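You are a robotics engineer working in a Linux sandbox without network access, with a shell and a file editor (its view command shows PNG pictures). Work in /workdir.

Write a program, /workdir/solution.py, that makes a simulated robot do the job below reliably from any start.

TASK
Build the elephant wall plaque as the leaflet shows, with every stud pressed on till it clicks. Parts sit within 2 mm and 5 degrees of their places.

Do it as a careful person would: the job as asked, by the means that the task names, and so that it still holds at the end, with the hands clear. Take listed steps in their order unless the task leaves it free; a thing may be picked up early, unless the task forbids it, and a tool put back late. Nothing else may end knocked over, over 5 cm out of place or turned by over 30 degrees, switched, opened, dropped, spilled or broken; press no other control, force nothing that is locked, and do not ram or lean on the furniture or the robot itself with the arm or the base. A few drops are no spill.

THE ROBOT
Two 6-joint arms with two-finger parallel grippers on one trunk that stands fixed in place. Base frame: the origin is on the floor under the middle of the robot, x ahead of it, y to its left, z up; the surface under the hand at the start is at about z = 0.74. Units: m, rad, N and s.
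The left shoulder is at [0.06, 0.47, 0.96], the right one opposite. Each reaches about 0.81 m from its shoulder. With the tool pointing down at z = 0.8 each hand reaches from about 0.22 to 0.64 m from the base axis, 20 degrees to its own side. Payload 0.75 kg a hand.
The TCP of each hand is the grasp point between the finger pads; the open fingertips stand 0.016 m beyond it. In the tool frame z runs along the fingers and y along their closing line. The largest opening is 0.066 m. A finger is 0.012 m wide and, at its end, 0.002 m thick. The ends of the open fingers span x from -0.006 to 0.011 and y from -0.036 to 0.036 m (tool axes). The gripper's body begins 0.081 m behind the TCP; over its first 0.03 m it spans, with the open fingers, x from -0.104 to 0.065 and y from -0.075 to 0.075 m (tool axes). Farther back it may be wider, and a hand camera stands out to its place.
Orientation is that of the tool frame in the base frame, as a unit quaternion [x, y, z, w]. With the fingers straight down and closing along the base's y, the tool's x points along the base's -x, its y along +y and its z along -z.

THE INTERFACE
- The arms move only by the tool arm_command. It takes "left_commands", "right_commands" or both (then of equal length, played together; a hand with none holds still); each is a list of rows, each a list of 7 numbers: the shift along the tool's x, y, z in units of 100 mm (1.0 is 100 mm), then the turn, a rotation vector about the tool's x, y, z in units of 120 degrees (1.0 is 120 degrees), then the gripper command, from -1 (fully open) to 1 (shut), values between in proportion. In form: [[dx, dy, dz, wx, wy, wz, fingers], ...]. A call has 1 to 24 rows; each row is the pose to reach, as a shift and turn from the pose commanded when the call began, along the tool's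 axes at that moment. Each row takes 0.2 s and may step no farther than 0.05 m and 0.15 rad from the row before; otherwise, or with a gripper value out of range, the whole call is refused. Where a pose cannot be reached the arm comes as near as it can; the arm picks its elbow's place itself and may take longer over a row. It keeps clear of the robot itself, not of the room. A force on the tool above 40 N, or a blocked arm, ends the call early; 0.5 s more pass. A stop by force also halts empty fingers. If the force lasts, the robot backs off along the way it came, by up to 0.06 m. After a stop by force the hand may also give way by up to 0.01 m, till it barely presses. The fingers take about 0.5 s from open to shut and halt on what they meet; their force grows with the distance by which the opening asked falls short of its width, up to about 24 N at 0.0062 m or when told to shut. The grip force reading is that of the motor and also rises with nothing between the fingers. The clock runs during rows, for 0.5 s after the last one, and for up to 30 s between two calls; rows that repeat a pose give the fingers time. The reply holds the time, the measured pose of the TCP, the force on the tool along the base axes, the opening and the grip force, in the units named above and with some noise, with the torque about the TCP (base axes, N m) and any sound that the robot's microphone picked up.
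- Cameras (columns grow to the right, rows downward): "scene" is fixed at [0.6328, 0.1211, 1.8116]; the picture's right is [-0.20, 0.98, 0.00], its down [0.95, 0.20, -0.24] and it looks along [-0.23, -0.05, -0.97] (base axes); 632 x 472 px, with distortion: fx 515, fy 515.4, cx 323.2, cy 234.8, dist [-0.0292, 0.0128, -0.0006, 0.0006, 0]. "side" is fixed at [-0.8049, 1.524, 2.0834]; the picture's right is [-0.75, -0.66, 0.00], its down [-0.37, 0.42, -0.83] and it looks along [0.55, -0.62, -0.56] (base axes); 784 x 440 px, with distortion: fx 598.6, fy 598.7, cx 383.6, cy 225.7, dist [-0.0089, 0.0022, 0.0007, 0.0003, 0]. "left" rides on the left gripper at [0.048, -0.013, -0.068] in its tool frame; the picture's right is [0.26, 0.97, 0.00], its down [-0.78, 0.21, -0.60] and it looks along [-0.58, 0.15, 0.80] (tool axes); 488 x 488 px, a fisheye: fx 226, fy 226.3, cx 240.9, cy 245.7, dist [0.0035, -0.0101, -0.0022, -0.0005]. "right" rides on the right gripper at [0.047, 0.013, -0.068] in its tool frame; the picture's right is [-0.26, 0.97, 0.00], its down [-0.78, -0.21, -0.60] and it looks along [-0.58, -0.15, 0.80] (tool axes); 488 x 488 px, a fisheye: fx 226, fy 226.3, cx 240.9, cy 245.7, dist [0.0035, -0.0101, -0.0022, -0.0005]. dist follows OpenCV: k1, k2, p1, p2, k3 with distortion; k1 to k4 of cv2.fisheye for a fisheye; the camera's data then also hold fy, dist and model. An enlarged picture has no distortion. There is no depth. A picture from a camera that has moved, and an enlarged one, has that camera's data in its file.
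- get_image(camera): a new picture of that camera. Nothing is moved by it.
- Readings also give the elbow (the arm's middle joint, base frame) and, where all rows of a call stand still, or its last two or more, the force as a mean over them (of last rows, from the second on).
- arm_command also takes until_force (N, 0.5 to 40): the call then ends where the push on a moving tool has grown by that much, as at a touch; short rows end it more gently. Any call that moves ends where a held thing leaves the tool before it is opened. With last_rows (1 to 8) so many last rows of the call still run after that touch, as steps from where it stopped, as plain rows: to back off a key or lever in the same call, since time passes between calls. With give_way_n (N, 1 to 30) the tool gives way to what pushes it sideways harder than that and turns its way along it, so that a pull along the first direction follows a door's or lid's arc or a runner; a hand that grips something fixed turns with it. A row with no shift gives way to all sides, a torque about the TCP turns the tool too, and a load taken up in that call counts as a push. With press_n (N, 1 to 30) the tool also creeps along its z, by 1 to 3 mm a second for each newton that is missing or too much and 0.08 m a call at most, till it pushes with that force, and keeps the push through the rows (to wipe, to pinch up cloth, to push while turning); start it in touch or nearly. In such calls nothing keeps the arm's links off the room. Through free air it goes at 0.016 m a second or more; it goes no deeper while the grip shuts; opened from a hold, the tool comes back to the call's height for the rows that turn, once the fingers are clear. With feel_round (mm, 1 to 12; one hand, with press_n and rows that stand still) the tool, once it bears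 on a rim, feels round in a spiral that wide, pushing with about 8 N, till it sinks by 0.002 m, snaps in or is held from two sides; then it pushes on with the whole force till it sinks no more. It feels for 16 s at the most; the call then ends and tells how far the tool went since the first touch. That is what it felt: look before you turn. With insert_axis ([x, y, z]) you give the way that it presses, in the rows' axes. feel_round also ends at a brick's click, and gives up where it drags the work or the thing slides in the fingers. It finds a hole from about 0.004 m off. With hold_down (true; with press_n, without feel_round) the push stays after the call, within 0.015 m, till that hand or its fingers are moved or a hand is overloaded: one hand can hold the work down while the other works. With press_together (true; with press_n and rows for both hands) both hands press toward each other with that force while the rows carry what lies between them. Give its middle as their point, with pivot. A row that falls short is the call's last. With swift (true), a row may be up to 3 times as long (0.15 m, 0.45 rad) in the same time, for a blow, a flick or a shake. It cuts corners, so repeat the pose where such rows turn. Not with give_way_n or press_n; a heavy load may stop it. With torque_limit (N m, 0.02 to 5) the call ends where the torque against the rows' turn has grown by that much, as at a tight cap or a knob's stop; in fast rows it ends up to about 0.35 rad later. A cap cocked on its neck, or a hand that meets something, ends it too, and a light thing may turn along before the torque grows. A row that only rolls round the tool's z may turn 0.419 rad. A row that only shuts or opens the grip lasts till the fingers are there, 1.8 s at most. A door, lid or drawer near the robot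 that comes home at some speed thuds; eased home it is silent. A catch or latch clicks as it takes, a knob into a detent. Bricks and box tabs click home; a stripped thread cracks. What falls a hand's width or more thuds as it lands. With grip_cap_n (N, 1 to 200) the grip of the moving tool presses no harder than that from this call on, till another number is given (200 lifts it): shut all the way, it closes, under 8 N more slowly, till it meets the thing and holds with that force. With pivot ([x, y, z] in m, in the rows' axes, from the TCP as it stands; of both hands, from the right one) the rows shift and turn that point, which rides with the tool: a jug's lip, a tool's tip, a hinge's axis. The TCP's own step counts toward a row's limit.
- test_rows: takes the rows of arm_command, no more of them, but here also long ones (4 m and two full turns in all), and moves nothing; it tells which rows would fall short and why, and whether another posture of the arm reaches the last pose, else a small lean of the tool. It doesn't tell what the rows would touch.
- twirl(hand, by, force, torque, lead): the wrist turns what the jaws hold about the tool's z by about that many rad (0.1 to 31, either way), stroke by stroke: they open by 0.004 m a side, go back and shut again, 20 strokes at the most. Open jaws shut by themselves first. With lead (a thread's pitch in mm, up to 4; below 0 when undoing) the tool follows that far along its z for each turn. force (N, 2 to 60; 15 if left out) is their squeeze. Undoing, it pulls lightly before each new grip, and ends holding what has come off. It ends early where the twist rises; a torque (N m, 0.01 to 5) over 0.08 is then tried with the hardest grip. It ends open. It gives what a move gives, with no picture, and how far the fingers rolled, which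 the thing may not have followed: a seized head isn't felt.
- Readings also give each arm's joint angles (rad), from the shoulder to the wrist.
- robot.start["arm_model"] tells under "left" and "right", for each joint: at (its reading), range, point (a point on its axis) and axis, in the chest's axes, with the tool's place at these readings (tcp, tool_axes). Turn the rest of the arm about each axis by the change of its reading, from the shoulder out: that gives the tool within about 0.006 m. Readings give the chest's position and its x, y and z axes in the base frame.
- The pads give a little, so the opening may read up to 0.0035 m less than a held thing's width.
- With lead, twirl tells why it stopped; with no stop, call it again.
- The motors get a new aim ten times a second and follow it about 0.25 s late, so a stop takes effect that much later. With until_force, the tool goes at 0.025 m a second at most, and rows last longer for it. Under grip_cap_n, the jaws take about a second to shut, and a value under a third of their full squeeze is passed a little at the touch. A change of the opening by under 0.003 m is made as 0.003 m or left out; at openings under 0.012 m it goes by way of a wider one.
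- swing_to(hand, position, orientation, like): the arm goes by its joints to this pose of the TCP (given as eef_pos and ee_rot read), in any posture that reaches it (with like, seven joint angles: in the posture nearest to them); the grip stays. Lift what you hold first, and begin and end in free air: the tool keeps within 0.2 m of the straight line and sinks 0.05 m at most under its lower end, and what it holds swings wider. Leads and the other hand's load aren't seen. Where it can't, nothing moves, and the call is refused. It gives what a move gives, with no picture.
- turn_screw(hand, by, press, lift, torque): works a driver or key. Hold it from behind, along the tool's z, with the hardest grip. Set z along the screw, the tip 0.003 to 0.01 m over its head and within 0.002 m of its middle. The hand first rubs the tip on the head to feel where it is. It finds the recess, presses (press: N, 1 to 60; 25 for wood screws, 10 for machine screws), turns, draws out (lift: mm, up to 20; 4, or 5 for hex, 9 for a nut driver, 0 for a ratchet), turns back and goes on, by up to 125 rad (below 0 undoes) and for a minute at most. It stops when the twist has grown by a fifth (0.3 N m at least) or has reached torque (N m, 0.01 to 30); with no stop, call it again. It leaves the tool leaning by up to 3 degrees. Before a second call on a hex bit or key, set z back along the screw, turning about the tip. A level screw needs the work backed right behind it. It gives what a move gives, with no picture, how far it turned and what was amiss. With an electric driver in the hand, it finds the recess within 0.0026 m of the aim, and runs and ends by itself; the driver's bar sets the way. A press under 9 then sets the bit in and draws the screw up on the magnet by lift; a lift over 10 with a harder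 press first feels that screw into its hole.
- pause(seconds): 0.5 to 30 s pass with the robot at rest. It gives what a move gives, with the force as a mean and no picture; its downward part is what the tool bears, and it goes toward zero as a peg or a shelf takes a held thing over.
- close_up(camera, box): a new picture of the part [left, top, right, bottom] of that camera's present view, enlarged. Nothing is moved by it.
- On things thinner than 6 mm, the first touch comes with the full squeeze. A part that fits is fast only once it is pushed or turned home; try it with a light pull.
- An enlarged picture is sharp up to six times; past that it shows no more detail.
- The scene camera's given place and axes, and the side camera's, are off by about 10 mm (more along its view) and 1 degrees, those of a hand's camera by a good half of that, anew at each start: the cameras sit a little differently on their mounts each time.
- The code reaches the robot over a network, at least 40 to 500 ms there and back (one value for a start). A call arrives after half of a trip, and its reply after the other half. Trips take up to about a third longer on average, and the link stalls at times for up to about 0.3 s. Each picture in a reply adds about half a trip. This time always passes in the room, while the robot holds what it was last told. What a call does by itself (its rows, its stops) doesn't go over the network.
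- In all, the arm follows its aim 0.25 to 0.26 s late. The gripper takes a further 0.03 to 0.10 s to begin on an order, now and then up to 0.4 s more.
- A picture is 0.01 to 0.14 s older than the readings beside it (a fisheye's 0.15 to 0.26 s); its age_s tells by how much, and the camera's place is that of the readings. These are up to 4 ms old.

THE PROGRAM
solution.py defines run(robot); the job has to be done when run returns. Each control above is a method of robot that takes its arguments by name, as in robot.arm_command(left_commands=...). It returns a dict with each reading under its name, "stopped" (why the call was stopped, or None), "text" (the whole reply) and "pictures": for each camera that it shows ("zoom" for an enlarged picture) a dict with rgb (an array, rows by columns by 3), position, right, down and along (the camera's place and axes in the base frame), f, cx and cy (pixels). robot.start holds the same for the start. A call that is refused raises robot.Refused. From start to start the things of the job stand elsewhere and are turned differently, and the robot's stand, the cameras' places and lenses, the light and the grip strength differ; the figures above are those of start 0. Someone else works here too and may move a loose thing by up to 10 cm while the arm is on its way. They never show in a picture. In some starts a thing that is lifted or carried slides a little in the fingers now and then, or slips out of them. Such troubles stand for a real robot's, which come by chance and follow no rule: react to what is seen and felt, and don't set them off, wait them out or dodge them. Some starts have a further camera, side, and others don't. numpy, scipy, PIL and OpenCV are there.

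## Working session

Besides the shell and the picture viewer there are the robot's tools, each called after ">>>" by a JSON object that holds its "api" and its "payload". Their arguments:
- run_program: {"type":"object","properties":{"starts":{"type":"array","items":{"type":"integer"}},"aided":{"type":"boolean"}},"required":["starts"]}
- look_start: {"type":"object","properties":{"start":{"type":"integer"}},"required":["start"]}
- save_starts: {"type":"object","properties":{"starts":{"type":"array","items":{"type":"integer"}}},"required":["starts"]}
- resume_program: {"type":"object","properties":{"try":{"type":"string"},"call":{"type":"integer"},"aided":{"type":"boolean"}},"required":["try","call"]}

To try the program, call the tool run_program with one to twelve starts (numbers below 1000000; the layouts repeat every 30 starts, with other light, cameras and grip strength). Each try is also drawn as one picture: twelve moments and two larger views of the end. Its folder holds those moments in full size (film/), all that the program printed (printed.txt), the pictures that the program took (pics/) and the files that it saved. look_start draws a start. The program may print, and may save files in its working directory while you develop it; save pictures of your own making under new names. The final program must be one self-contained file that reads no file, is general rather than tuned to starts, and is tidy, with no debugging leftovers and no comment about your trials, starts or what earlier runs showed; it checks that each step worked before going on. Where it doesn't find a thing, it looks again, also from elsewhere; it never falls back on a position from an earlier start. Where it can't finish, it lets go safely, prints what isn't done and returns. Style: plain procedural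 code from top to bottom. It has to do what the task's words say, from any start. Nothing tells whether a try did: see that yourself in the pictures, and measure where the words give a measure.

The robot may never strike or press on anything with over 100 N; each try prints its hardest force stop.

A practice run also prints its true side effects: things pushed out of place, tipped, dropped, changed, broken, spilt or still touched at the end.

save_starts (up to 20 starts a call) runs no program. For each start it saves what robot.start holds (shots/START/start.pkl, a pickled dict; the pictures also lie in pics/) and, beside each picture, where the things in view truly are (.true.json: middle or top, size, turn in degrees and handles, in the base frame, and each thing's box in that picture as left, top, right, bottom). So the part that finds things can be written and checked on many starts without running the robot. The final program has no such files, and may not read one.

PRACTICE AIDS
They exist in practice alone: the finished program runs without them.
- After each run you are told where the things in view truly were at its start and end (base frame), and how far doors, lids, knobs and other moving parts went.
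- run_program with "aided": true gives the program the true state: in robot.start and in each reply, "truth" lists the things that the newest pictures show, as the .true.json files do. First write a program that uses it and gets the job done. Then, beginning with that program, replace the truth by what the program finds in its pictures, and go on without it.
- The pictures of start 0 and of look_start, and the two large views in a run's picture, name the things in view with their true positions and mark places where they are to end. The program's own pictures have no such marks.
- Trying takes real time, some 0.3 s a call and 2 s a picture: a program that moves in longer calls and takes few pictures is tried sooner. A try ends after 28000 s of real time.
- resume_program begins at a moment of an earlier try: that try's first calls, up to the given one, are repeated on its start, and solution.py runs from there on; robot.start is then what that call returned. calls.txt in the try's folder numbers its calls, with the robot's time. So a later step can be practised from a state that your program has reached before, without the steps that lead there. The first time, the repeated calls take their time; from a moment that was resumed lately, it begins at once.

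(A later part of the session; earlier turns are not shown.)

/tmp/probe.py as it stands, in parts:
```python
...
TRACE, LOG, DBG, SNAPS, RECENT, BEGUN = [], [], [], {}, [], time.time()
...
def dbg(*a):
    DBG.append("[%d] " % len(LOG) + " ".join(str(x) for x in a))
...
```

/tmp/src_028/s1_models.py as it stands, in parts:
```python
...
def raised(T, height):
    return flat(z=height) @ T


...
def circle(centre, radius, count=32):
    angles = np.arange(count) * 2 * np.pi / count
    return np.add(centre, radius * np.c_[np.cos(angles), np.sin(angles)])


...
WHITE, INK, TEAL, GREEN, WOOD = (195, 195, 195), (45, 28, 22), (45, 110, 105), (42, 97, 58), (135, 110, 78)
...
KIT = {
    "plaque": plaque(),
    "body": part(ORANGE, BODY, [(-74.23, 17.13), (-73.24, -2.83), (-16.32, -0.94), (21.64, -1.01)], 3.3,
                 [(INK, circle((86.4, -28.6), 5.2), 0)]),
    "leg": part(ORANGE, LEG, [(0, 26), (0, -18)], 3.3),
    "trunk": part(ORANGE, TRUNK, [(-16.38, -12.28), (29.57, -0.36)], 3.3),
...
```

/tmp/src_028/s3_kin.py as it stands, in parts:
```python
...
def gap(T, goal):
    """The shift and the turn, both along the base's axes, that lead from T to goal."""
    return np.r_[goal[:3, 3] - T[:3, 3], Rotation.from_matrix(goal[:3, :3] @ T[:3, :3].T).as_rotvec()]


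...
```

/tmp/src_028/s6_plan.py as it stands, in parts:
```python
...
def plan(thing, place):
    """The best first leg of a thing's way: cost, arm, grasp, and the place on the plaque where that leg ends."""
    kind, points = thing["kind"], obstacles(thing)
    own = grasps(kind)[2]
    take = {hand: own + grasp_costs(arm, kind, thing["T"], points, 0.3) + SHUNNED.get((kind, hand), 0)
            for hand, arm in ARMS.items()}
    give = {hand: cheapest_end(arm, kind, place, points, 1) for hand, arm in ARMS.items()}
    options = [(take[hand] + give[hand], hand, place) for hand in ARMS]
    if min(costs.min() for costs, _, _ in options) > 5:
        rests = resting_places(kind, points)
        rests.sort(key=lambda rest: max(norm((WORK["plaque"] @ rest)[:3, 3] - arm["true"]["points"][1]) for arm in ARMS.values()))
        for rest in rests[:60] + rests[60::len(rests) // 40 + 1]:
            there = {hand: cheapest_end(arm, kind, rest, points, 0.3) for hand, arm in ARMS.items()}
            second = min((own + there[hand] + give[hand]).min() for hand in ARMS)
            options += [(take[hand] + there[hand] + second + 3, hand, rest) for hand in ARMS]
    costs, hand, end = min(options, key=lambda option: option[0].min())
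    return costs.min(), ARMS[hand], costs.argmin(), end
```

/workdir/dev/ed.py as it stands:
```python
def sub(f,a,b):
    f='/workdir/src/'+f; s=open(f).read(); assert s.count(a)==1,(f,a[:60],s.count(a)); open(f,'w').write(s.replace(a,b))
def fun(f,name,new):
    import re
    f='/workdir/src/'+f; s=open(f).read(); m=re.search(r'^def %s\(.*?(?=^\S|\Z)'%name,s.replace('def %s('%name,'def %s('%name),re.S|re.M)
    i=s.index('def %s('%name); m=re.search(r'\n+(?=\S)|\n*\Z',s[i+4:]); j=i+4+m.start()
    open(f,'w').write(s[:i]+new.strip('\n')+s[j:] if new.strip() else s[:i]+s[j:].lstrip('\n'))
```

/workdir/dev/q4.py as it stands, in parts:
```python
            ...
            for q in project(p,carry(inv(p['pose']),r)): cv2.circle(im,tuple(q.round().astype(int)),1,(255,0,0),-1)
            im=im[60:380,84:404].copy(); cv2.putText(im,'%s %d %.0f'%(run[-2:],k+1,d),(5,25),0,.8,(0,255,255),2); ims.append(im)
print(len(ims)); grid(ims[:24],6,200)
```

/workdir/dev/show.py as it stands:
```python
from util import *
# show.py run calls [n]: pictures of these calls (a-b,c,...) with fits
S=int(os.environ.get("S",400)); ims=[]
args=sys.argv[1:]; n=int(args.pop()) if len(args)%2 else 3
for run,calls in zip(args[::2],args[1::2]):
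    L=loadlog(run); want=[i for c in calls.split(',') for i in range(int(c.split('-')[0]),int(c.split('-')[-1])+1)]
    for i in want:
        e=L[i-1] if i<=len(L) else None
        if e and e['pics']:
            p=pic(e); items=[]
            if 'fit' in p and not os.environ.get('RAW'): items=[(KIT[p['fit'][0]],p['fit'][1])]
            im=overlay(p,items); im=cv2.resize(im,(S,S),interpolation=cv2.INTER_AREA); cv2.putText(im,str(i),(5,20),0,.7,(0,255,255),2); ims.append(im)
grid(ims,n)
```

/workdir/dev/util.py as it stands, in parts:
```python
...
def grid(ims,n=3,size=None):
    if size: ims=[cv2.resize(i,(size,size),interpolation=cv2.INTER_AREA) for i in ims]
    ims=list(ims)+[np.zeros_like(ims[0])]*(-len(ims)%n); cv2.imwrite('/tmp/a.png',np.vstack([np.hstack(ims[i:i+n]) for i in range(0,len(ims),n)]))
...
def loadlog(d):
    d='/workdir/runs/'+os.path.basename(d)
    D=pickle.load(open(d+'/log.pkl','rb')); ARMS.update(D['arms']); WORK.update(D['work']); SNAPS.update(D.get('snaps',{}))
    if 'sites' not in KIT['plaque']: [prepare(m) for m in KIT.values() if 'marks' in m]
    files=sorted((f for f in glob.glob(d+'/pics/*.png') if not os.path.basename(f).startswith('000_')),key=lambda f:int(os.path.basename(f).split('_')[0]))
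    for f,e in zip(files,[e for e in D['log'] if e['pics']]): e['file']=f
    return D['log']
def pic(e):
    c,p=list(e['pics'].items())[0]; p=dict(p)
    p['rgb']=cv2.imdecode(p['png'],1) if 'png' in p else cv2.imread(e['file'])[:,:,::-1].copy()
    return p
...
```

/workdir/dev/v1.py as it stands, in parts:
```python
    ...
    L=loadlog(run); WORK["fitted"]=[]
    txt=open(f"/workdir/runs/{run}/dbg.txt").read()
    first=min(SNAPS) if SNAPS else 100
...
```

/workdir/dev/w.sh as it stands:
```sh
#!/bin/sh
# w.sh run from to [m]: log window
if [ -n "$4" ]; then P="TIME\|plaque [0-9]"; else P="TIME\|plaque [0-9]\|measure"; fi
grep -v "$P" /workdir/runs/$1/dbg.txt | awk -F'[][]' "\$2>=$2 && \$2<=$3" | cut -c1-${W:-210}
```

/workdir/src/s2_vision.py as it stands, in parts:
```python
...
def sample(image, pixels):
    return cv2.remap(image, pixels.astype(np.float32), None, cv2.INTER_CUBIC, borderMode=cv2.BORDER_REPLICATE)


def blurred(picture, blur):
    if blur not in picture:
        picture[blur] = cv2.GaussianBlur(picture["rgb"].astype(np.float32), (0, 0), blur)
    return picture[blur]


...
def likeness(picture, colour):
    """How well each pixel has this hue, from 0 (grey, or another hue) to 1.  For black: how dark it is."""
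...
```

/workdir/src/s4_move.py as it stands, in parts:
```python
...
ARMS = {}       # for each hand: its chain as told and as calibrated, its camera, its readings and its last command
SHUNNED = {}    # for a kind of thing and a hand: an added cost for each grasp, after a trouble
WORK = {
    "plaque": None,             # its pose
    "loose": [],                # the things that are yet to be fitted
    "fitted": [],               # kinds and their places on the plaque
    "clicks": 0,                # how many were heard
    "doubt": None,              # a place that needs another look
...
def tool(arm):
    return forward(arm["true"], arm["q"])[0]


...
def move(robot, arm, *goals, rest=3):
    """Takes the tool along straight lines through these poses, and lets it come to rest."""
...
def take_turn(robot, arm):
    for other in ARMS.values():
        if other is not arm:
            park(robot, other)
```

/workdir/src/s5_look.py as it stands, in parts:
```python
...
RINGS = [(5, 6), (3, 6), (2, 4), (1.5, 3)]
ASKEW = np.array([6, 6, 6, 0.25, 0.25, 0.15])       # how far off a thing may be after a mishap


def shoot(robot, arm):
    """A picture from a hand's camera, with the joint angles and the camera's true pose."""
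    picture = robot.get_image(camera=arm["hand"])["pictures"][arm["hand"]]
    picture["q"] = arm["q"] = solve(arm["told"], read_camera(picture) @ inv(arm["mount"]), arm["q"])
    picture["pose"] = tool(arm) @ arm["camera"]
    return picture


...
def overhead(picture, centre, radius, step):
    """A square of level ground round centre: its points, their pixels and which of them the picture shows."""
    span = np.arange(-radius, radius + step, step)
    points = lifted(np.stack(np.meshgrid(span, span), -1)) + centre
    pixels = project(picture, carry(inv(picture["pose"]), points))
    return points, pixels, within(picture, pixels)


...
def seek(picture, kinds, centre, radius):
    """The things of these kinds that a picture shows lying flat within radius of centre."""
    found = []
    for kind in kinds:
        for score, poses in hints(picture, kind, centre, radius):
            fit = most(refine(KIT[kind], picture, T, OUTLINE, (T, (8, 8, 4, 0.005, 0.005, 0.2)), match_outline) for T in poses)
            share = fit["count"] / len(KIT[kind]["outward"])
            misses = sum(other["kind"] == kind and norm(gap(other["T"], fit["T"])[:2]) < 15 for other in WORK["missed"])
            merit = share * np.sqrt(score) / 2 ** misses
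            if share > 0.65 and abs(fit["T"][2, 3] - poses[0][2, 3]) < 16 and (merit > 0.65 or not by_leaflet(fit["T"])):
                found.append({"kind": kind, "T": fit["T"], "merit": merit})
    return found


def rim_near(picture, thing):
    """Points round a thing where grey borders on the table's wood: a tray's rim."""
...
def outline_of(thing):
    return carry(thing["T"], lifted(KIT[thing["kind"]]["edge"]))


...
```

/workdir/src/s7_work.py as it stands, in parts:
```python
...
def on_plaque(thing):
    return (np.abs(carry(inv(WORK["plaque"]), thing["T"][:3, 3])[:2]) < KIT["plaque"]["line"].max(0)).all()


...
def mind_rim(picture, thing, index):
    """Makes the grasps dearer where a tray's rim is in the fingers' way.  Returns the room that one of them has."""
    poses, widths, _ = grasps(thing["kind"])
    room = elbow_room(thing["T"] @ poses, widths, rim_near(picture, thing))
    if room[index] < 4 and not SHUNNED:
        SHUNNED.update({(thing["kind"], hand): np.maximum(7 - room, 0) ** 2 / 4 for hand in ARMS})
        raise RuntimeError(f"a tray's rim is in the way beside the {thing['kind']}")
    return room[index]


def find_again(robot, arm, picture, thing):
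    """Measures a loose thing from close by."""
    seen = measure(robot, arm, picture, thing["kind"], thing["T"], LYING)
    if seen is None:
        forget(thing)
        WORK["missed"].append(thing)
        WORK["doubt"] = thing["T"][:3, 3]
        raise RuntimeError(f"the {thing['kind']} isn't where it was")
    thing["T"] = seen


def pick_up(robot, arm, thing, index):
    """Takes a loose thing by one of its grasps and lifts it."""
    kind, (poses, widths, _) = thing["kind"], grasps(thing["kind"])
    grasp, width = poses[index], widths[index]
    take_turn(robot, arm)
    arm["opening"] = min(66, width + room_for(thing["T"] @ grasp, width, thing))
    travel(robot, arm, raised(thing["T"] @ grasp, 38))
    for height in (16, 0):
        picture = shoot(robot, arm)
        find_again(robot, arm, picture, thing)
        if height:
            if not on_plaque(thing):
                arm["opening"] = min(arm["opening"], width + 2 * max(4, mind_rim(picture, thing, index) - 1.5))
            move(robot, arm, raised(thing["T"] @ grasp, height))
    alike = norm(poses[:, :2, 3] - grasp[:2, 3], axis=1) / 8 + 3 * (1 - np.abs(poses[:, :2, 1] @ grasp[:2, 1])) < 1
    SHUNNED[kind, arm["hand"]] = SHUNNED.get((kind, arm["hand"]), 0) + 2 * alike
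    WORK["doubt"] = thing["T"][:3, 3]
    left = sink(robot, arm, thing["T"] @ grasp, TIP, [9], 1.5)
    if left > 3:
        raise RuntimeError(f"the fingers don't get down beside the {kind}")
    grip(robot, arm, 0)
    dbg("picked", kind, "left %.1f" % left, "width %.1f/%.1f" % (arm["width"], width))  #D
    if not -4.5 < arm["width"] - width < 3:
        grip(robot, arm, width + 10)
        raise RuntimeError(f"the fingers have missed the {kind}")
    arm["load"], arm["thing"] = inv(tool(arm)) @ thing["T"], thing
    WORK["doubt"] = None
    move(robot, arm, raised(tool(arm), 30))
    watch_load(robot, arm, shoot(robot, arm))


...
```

View /tmp/a.png

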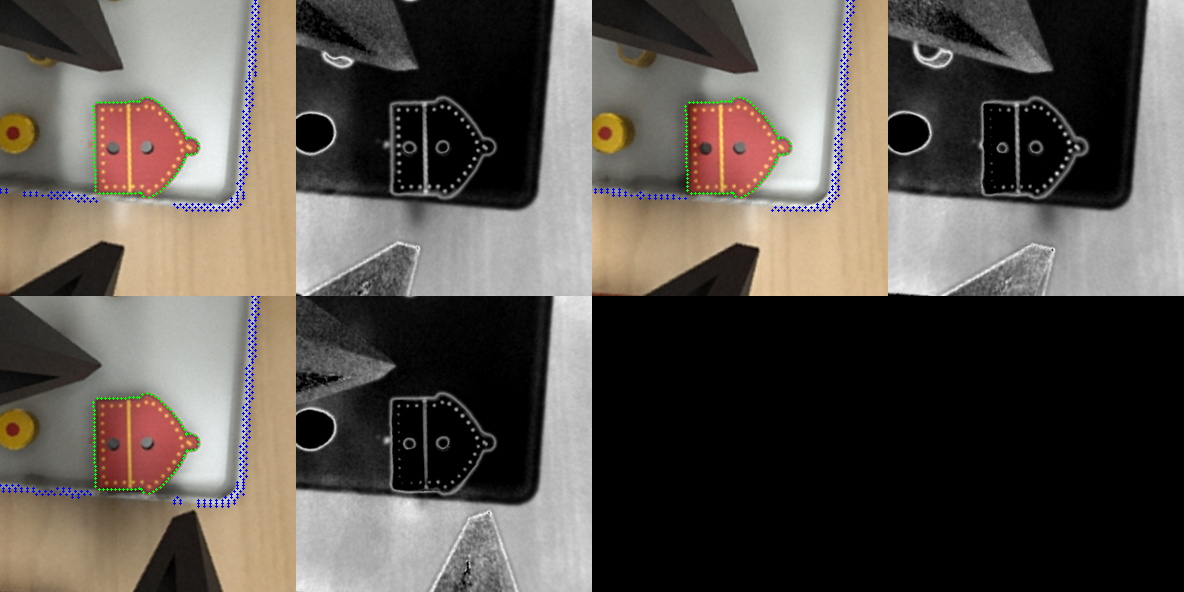

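```bash
cd /workdir/dev; cat > e_.py <<'EOF'
from ed import *
fun("s5_look.py", "rim_near", '''def rim_near(picture, thing):
    """Points round a thing where a grey, convex patch borders on the table's wood: a tray's rim."""
    points, pixels, shown = overhead(picture, thing["T"][:3, 3], norm(KIT[thing["kind"]]["edge"], axis=1).max() + 40, 1.5)
    rgb = sample(blurred(picture, 0.5), pixels)
    bright = shown & (rgb.max(-1) > 0.55 * np.percentile(rgb.max(-1), 70))
    wood, grey = ((bright & mask).astype(np.uint8)
                  for mask in (sample(likeness(picture, WOOD), pixels) > 0.55, np.ptp(rgb, axis=-1) < 0.2 * rgb.max(-1)))
    bare = np.ones_like(wood)
    for other in WORK["loose"]:
        cv2.fillPoly(bare, [((outline_of(other) - points[0, 0])[:, :2] / 1.5).astype(np.int32)], 0)
    wood, grey = (cv2.morphologyEx(mask & bare, cv2.MORPH_OPEN, np.ones((8, 8))) for mask in (wood, grey))
    for contour in cv2.findContours(grey, cv2.RETR_EXTERNAL, cv2.CHAIN_APPROX_SIMPLE)[0]:
        cv2.fillConvexPoly(grey, cv2.convexHull(contour), 1)
    return points[bright & (grey & bare & cv2.dilate(wood, np.ones((7, 7))) > wood)][::2]
''')
EOF
python e_.py; cat > v2.py <<'EOF'
from util import *
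import re
ims=[]; n=0
for run in sys.argv[1:]:
    SNAPS.clear(); L=loadlog(run); txt=open(f"/workdir/runs/{run}/dbg.txt").read()
    for m in re.finditer(r"\[(\d+)\] PLAN (\w+(?: stud)?) (left|right).*",txt):
        i=int(m[1])+1; kind=m[2]
        while i<len(L) and L[i-1]["name"]!="get_image": i+=1
        if i>=len(L)-2: continue
        e=L[i-1]; p=pic(e); WORK["plaque"]=e["plaque"]; z=L[i]["pics"]
        if not z or "fit" not in list(z.values())[0]: continue
        T=list(z.values())[0]["fit"][1]["T"]
        snap=pickle.loads(SNAPS[max(k for k in SNAPS if k<=i)])[1]
        thing={"kind":kind,"T":T}; WORK["loose"]=[t for t in snap["loose"] if norm(t["T"][:2,3]-T[:2,3])>12]+[thing]
        if on_plaque(thing): continue
        R=rim_near(p,thing); n+=1
        d=min([norm(outline_of(thing)[:,:2]-r[:2],axis=1).min() for r in R],default=99)
        if d<7:
            points, pixels, shown = overhead(p, T[:3, 3], norm(KIT[kind]["edge"], axis=1).max() + 40, 0.5)
            im=sample(p["rgb"],pixels)[...,::-1].copy()
            for r in R: cv2.circle(im,tuple(((r-points[0,0])[:2]/0.5).astype(int)),1,(255,0,0),-1)
            im=cv2.resize(im,(170,170),interpolation=cv2.INTER_AREA); cv2.putText(im,"%s %d %.0f"%(run[4:].replace("start",""),i,d),(2,12),0,.45,(0,0,0),1); ims.append(im)
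print(n,len(ims)); grid(ims[:48],8)
EOF
python v2.py 029_start4 029_start6 029_start16 029_start18 029_start9 029_start2 029_start10 029_start11 024_start5 024_start7 024_start8 024_start17
```

```text
259 13
```

View /tmp/a.png

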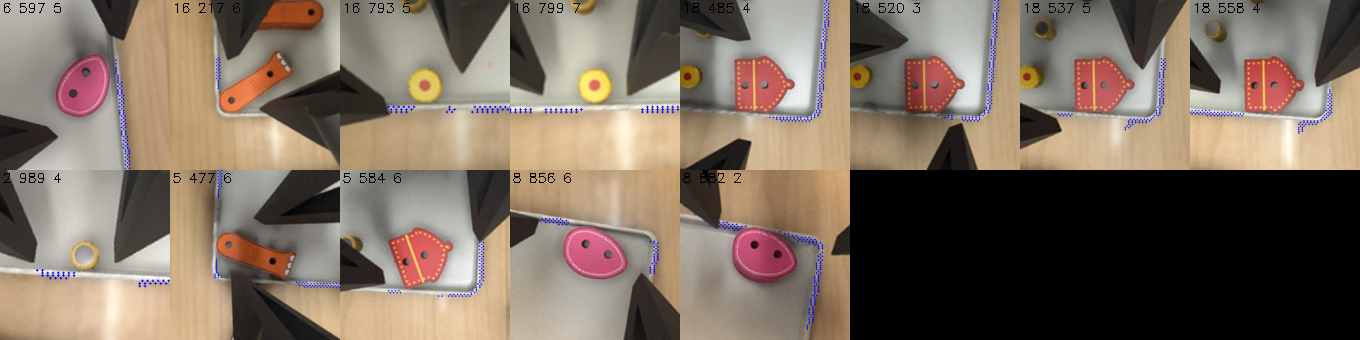

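```bash
cd /workdir/dev; cat > e_.py <<'EOF'
from ed import *
fun("s5_look.py", "rim_near", '''def rim_near(picture, thing):
    """Points round a thing where the grey edge of a large patch borders on the table's wood: a tray's rim."""
    points, pixels, shown = overhead(picture, thing["T"][:3, 3], norm(KIT[thing["kind"]]["edge"], axis=1).max() + 40, 1.5)
    rgb = sample(blurred(picture, 0.5), pixels)
    light = shown * rgb.max(-1) / np.percentile(rgb.max(-1), 70)
    woody = sample(likeness(picture, WOOD), pixels) > 0.5
    wood, rest = (cv2.morphologyEx((mask & (light > 0.35)).astype(np.uint8), cv2.MORPH_OPEN, np.ones((8, 8)))
                  for mask in (woody, cv2.blur(1.0 * woody, (5, 5)) < 0.55))
    for other in WORK["loose"]:
        for mask in (wood, rest):
            cv2.fillPoly(mask, [((outline_of(other) - points[0, 0])[:, :2] / 1.5).astype(np.int32)], 0)
    grey = (np.ptp(rgb, axis=-1) < 0.2 * rgb.max(-1)) & (light > 0.55)
    return points[grey & (rest & cv2.dilate(wood, np.ones((7, 7))) > 0)][::2]
''')
EOF
python e_.py; python v2.py 029_start4 029_start6 029_start16 029_start18 029_start9 029_start2 029_start10 029_start11 024_start5 024_start7 024_start8 024_start17
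```

```text
259 22
```

View /tmp/a.png

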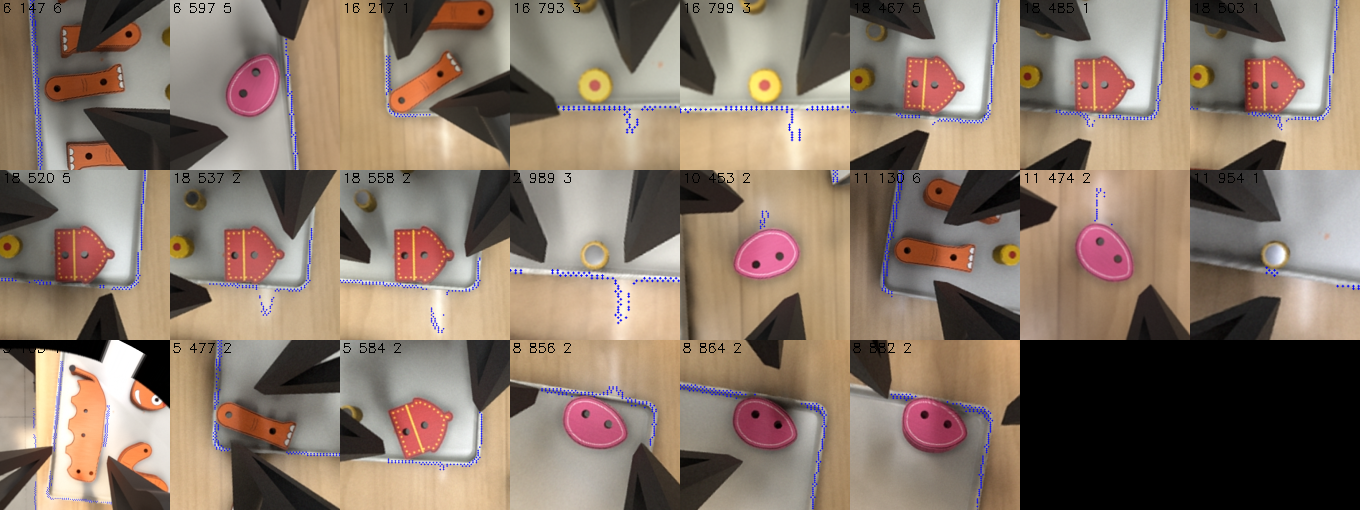

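```bash
cd /workdir; for s in 6 11 9 16 4; do echo == $s; grep -n -B7 "TROUBLE" runs/029_start$s/dbg.txt | grep -v "TIME\|survey\|no cloth" | cut -d'[' -f2- | cut -c1-190 | head -24; done; echo == 18;  W=190 sh dev/w.sh 029_start18 1208 1222 m;  W=190 sh dev/w.sh 029_start18 1283 1297 m
```

```text
== 6
413] measure howdah outline 81 0.94 [ 0.2  0.2  1.4 -0.  -0.1 -0. ] lines 436 0.97 [ 0.2  0.   0.4  0.4 -0.3  0.1]
416] measure howdah outline 81 0.94 [-0.2  0.3  0.6 -0.  -0.  -0.1] lines 433 0.96 [-0.2  0.2 -0.2  0.1 -0.   0. ]
422] sink s538 17.4/2.0/3 14.1/3.5/3 12.7/2.1/3 10.0/0.6/2 9.1/0.4/3 5.7/0.4/3 -0.6/0.6/3
423] picked howdah left -0.6 width 44.8/45.6
426] measure howdah outline 63 0.73 [-0.1  3.3  1.2 -0.4 -0.8 -1.5] lines 422 0.94 [-0.   3.2  0.7 -0.2 -0.3 -1.7]
428] plaque 596 0.62 [-0.2 -0.4 -0.4  0.1 -0.2  0.1] sd [0.12 0.07 0.1 ]
429] measure howdah outline 26 0.30 [-1.8 -3.4  0.5 -1.  -0.1  3. ] lines 421 0.93 [ -0.3   1.  -11.3 -23.3   0.4   1.2]
429] TROUBLE the howdah sits too badly in the fingers
--
1173] plaque 571 0.60 [-0.  -0.1 -0.5 -0.   0.  -0. ] sd [0.1  0.08 0.08]
1174] measure mirror stud outline 63 0.66 [ 0.1  0.  -0.2 -0.4  2.3  0. ] lines 138 0.93 [ 0.1  0.  -0.  -0.6  0.  -0. ]
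1174] lined up [ 4.7  1.5 16.3 -0.1 -0.1 -0.3]
1184] sink s518 15.1/4.9/2 12.0/5.6/3 8.8/4.1/2 5.3/1.7/1 5.0/1.5/1 4.5/0.2/1 4.7/0.7/3 4.4/0.4/2 4.0/0.6/6 3.7/0.9/7 2.7/2.0/8
1186] plaque 492 0.57 [-0.8  0.6  0.6 -0.   0.1 -0.3] sd [0.09 0.1  0.08]
1187] measure mirror stud outline 56 0.58 [-0.3  0.7 -0.1 -6.6  1.7  0. ] lines 152 0.97 [ -0.2   0.8   0.5 -12.1  -1.   -0. ]
1187] STUCK [3.95] [  0.    1.7   3.7 -11.5  -1.5  -0.8]
1187] TROUBLE the mirror stud sits too badly in the fingers
== 11
322] plaque 660 0.65 [ 0.3 -7.2  0.3 -0.  -0.  -1. ] sd [0.11 0.07 0.09]
323] measure howdah outline 72 0.84 [ 0.1 -0.4  1.3  0.   0.5 -0.4] lines 425 0.94 [-0.  -0.4  0.2  0.8  0.2 -0.5]
323] CHECK howdah [ 0.17 -0.05] [0.29 0.36]
323] PLAN trunk left 0.1 0.0 final at [ 18. -20.] -133
328] measure trunk outline 116 0.76 [ 0.4  0.3  1.4 -0.2 -0.   0.5] lines 282 0.81 [ 0.4  0.4  1.   0.1 -0.1  0.4]
331] measure trunk outline 106 0.69 [ 0.2 -0.   0.4 -0.1  0.1  0. ] lines 255 0.73 [ 0.2  0.1  0.   0.  -0.   0. ]
334] sink s288 16.5/1.4/4 13.1/1.7/3 12.5/1.2/3 7.1/1.4/8
334] TROUBLE the fingers don't get down beside the trunk
--
364] lined up [ 1.3  0.5 36.4  0.2 -0.3  0.1]
378] sink s414 36.5/1.4/2 31.8/2.6/2 31.5/2.9/4 30.7/2.4/3 29.5/1.1/2 28.5/0.4/1 26.9/1.1/4 26.5/0.9/4 25.7/0.2/1 20.2/0.2/2 14.1/0.3/3 8.0/0.3/2 1.9/0.4/4 0.9/0.3/8 0.9/0.3/8
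382] plaque 210 0.59 [-0.1  0.  -0.   0.  -0.   0. ] sd [0.08 0.21 0.29]
383] measure trunk outline 134 0.88 [ 0.2  0.1  1.  -2.1  0.9 -0.2] lines 264 0.76 [ 0.2  0.1  0.2  0.5 -0.2 -0.2]
383] CHECK trunk [-0.01  0.24] [0.28 0.23]
383] PLAN cloth left 2.9 -9.0 final at [-0. -7.] 90
387] measure cloth outline 0 0.00 [-0.  0.  0.  0. -0.  0.] lines 0 0.00 [ 0.  0. -0.  0. -0.  0.]
387] TROUBLE the cloth isn't where it was
== 9
710] sink s471 23.6/3.1/3 20.2/1.3/2 19.6/1.2/3 19.1/1.1/3 19.0/1.0/3 18.9/0.8/3 18.6/0.7/2 18.3/0.4/4 15.4/0.5/6 11.0/0.4/2 4.5/0.2/3 -0.1/0.4/6
714] plaque 690 0.65 [ 0.4  0.3  0.3  0.   0.  -0. ] sd [0.09 0.12 0.08]
715] measure cloth outline 96 1.00 [-0.1 -0.   1.  -0.2 -1.3  0.4] lines 538 0.79 [-0.1 -0.2 -0.2  0.1  0.   0.3]
715] CHECK cloth [-0.21 -0.23] [0.26 0.06]
715] PLAN head left 1.0 -9.0 final at [ 1. -5.] 107
718] measure head outline 46 0.49 [ 0.7 -0.7  0.9  0.  -0.  -0. ] lines 90 0.21 [ 0.9  1.4  3.1  0.3 -0.1 -7.8]
718] TROUBLE the head isn't where it was
== 16
196] sink s515 39.9/3.4/1 37.2/1.5/0 36.4/1.3/-1 36.3/1.2/0 36.3/1.2/0 36.3/1.1/0 36.3/1.1/0 36.3/1.0/-1 36.4/1.1/0 36.4/1.1/-0 36.2/0.9/3 34.2/0.5/3 29.2/0.9/6 29.0/1.0/4 28.9/0.9/5 28.7/0.
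200] plaque 787 0.75 [ 0.7 -0.   0.   0.   0.  -0.2] sd [0.11 0.08 0.06]
202] measure body outline 205 0.81 [ 0.2 -0.3  1.1  0.6  0.3 -0.3] lines 549 0.91 [ 0.1 -0.3  0.4 -0.  -0.  -0.3]
202] CHECK body [0.41 0.42 0.42 0.43] [0.15 0.07 0.22 0.39]
202] PLAN leg right 3.3 9.0 final at [ 1. -5.] -89
207] measure leg outline 1 0.01 [-0.1  0.2  0.  -0.  -0.   0.3] lines 24 0.11 [ 2.4 -2.6 -0.2 -0.   0.  -6.9]
207] TROUBLE the leg isn't where it was
--
778] CHECK yellow stud [1.54] [0.75]
778] push on 2.5 lean 25
783] sink s547 13.6/1.7/4 7.8/1.2/3 5.8/0.8/2 1.1/1.0/6 0.9/1.0/7
786] HEARD snap
786] press 0.1(-0.1,-0.1)10N 0.4(-1.1,-0.7)12N 1.1(-0.7,-0.7)16N
789] PLAN yellow stud right 5.0 -25.0 final at [-4. -6.] 60
794] measure yellow stud outline 85 0.89 [-3.5 -1.8  2.1  0.   0.2 -0. ] lines 148 0.99 [-3.3 -1.8  3.1  0.   0.   0. ]
794] TROUBLE a tray's rim is in the way beside the yellow stud
== 4
292] sink s465 22.8/0.5/3 19.9/0.7/2 19.7/0.7/2 18.2/0.6/3 14.6/0.3/2 11.2/0.3/3 6.2/0.2/4 1.0/0.4/4 1.0/0.6/8 1.0/0.6/9
296] plaque 403 0.54 [-0.1 -0.1 -0.1  0.  -0.  -0. ] sd [0.16 0.1  0.11]
297] measure leg outline 81 0.88 [-0.4  0.9  2.6  0.6 -0.7  0.1] lines 198 0.88 [ 0.   0.1  0.1  0.2  0.3 -0.2]
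297] CHECK leg [0.2  0.06] [0.16 0.19]
297] PLAN leg right 4.1 -9.0 [117.3 -88.   10.   -0.   -0.  -90. ] at [0. 7.] -89
302] measure leg outline 0 0.00 [ 0.  0.  0. -0. -0.  0.] lines 4 0.02 [-0.6 -0.2 -0.  -0.  -0.   0.6]
302] TROUBLE the leg isn't where it was
--
--
--
--
--
--
--
--
--
--
--
--
--
--
== 18
[1210] PLAN mirror stud right 3.5 -25.0 final at [-6.  4.] -30
[1215] measure mirror stud outline 19 0.20 [-2.8 -2.8  0.9 -0.  -0.  -0. ] lines 79 0.55 [-2.6 -3.4  4.   0.1 -0.  -0. ]
[1215] TROUBLE the mirror stud isn't where it was
[1222] look round [ 542.77 -319.77  753.25] mir0.66 mir0.59 mir0.49 bla0.87
[1222] PLAN mirror stud right 3.5 -25.0 final at [-6.  4.] -30
[1284] PLAN mirror stud right 4.8 -25.0 final at [-6.  4.] -30
[1289] measure mirror stud outline 24 0.25 [-0.   0.1  0.5  0.  -0.  -0. ] lines 74 0.50 [-0.1  0.   0.7  0.   0.  -0. ]
[1289] TROUBLE the mirror stud isn't where it was
[1296] look round [ 540.23 -323.04  753.56] mir0.62 mir0.59 bla0.87
[1296] PLAN mirror stud right 4.8 -25.0 final at [-7.  0.] -0
```

```bash
cd /workdir/dev; S=300 python show.py 029_start18 1213-1215,1287-1289 029_start9 716-718 029_start11 329-331 4
```

```text
(no output)
```

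View /tmp/a.png

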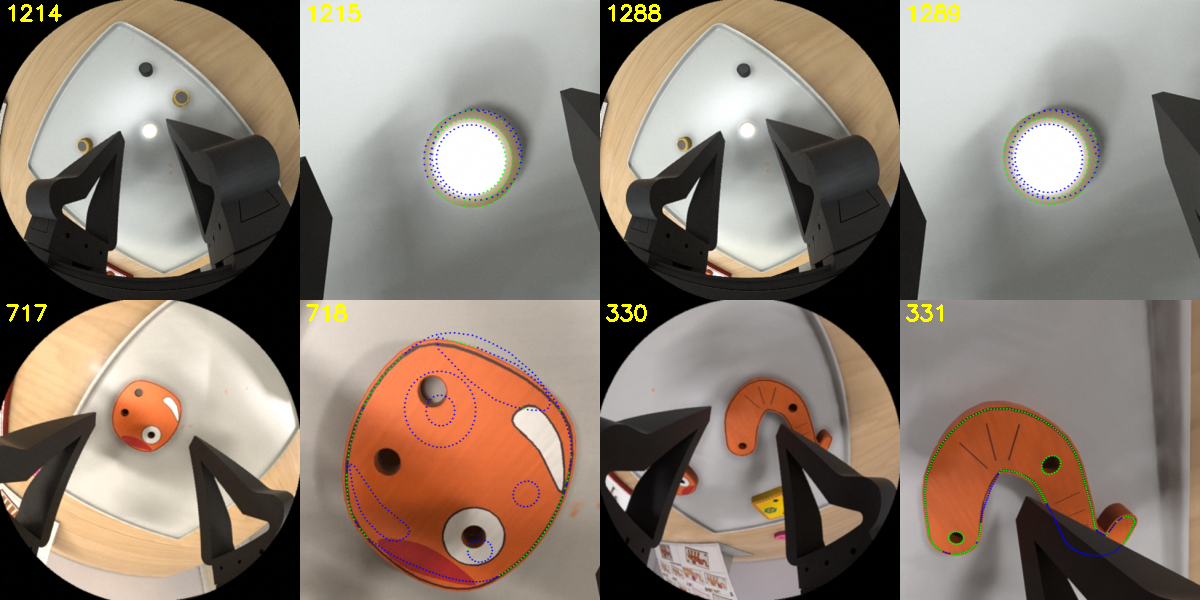

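```bash
cd /workdir/dev; cat > e_.py <<'EOF'
from ed import *
sub("s5_look.py", '''norm(gap(other["T"], fit["T"])[:2]) < 15 for other in WORK["missed"])''',
 '''norm(gap(other["T"], fit["T"]) * ALIKE) < 1 for other in WORK["missed"])''')
sub("s5_look.py", '''# how far off a thing may be after a mishap
''', '''# how far off a thing may be after a mishap
ALIKE = np.array([1, 1, 0, 0, 0, 30]) / 15          # scales the gap between two sightings of one thing to under 1
''')
sub("s7_work.py", '''    if room[index] < 4 and not SHUNNED:
        SHUNNED.update({(thing["kind"], hand): np.maximum(7 - room, 0) ** 2 / 4 for hand in ARMS})
''', '''    if room[index] < 4 and "rim" not in thing:
        thing["rim"] = np.maximum(7 - room, 0) ** 2 / 4
''')
sub("s7_work.py", '''    alike = norm(poses[:, :2, 3] - grasp[:2, 3], axis=1) / 8 + 3 * (1 - np.abs(poses[:, :2, 1] @ grasp[:2, 1])) < 1
    SHUNNED[kind, arm["hand"]] = SHUNNED.get((kind, arm["hand"]), 0) + 2 * alike
    WORK["doubt"]''', '''    WORK["doubt"]''')
sub("s7_work.py", '''    grasp, width = poses[index], widths[index]
    take_turn(robot, arm)
''', '''    grasp, width = poses[index], widths[index]
    alike = norm(poses[:, :2, 3] - grasp[:2, 3], axis=1) / 8 + 3 * (1 - np.abs(poses[:, :2, 1] @ grasp[:2, 1])) < 1
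    SHUNNED[kind, arm["hand"]] = SHUNNED.get((kind, arm["hand"]), 0) + 2 * alike
    take_turn(robot, arm)
''')
sub("s7_work.py", '''    WORK["doubt"] = None
    move(robot, arm, raised(tool(arm), 30))''', '''    WORK["doubt"] = None
    thing.pop("rim", None)
    move(robot, arm, raised(tool(arm), 30))''')
sub("s6_plan.py", '''points, 0.3) + SHUNNED.get((kind, hand), 0)
''', '''points, 0.3) + thing.get("rim", 0) + SHUNNED.get((kind, hand), 0)
''')
EOF
python e_.py; cd ..; sh dev/mk.sh full.py; rm -rf runs/00* runs/01* runs/02[0-2]*
```

```text
(no output)
```

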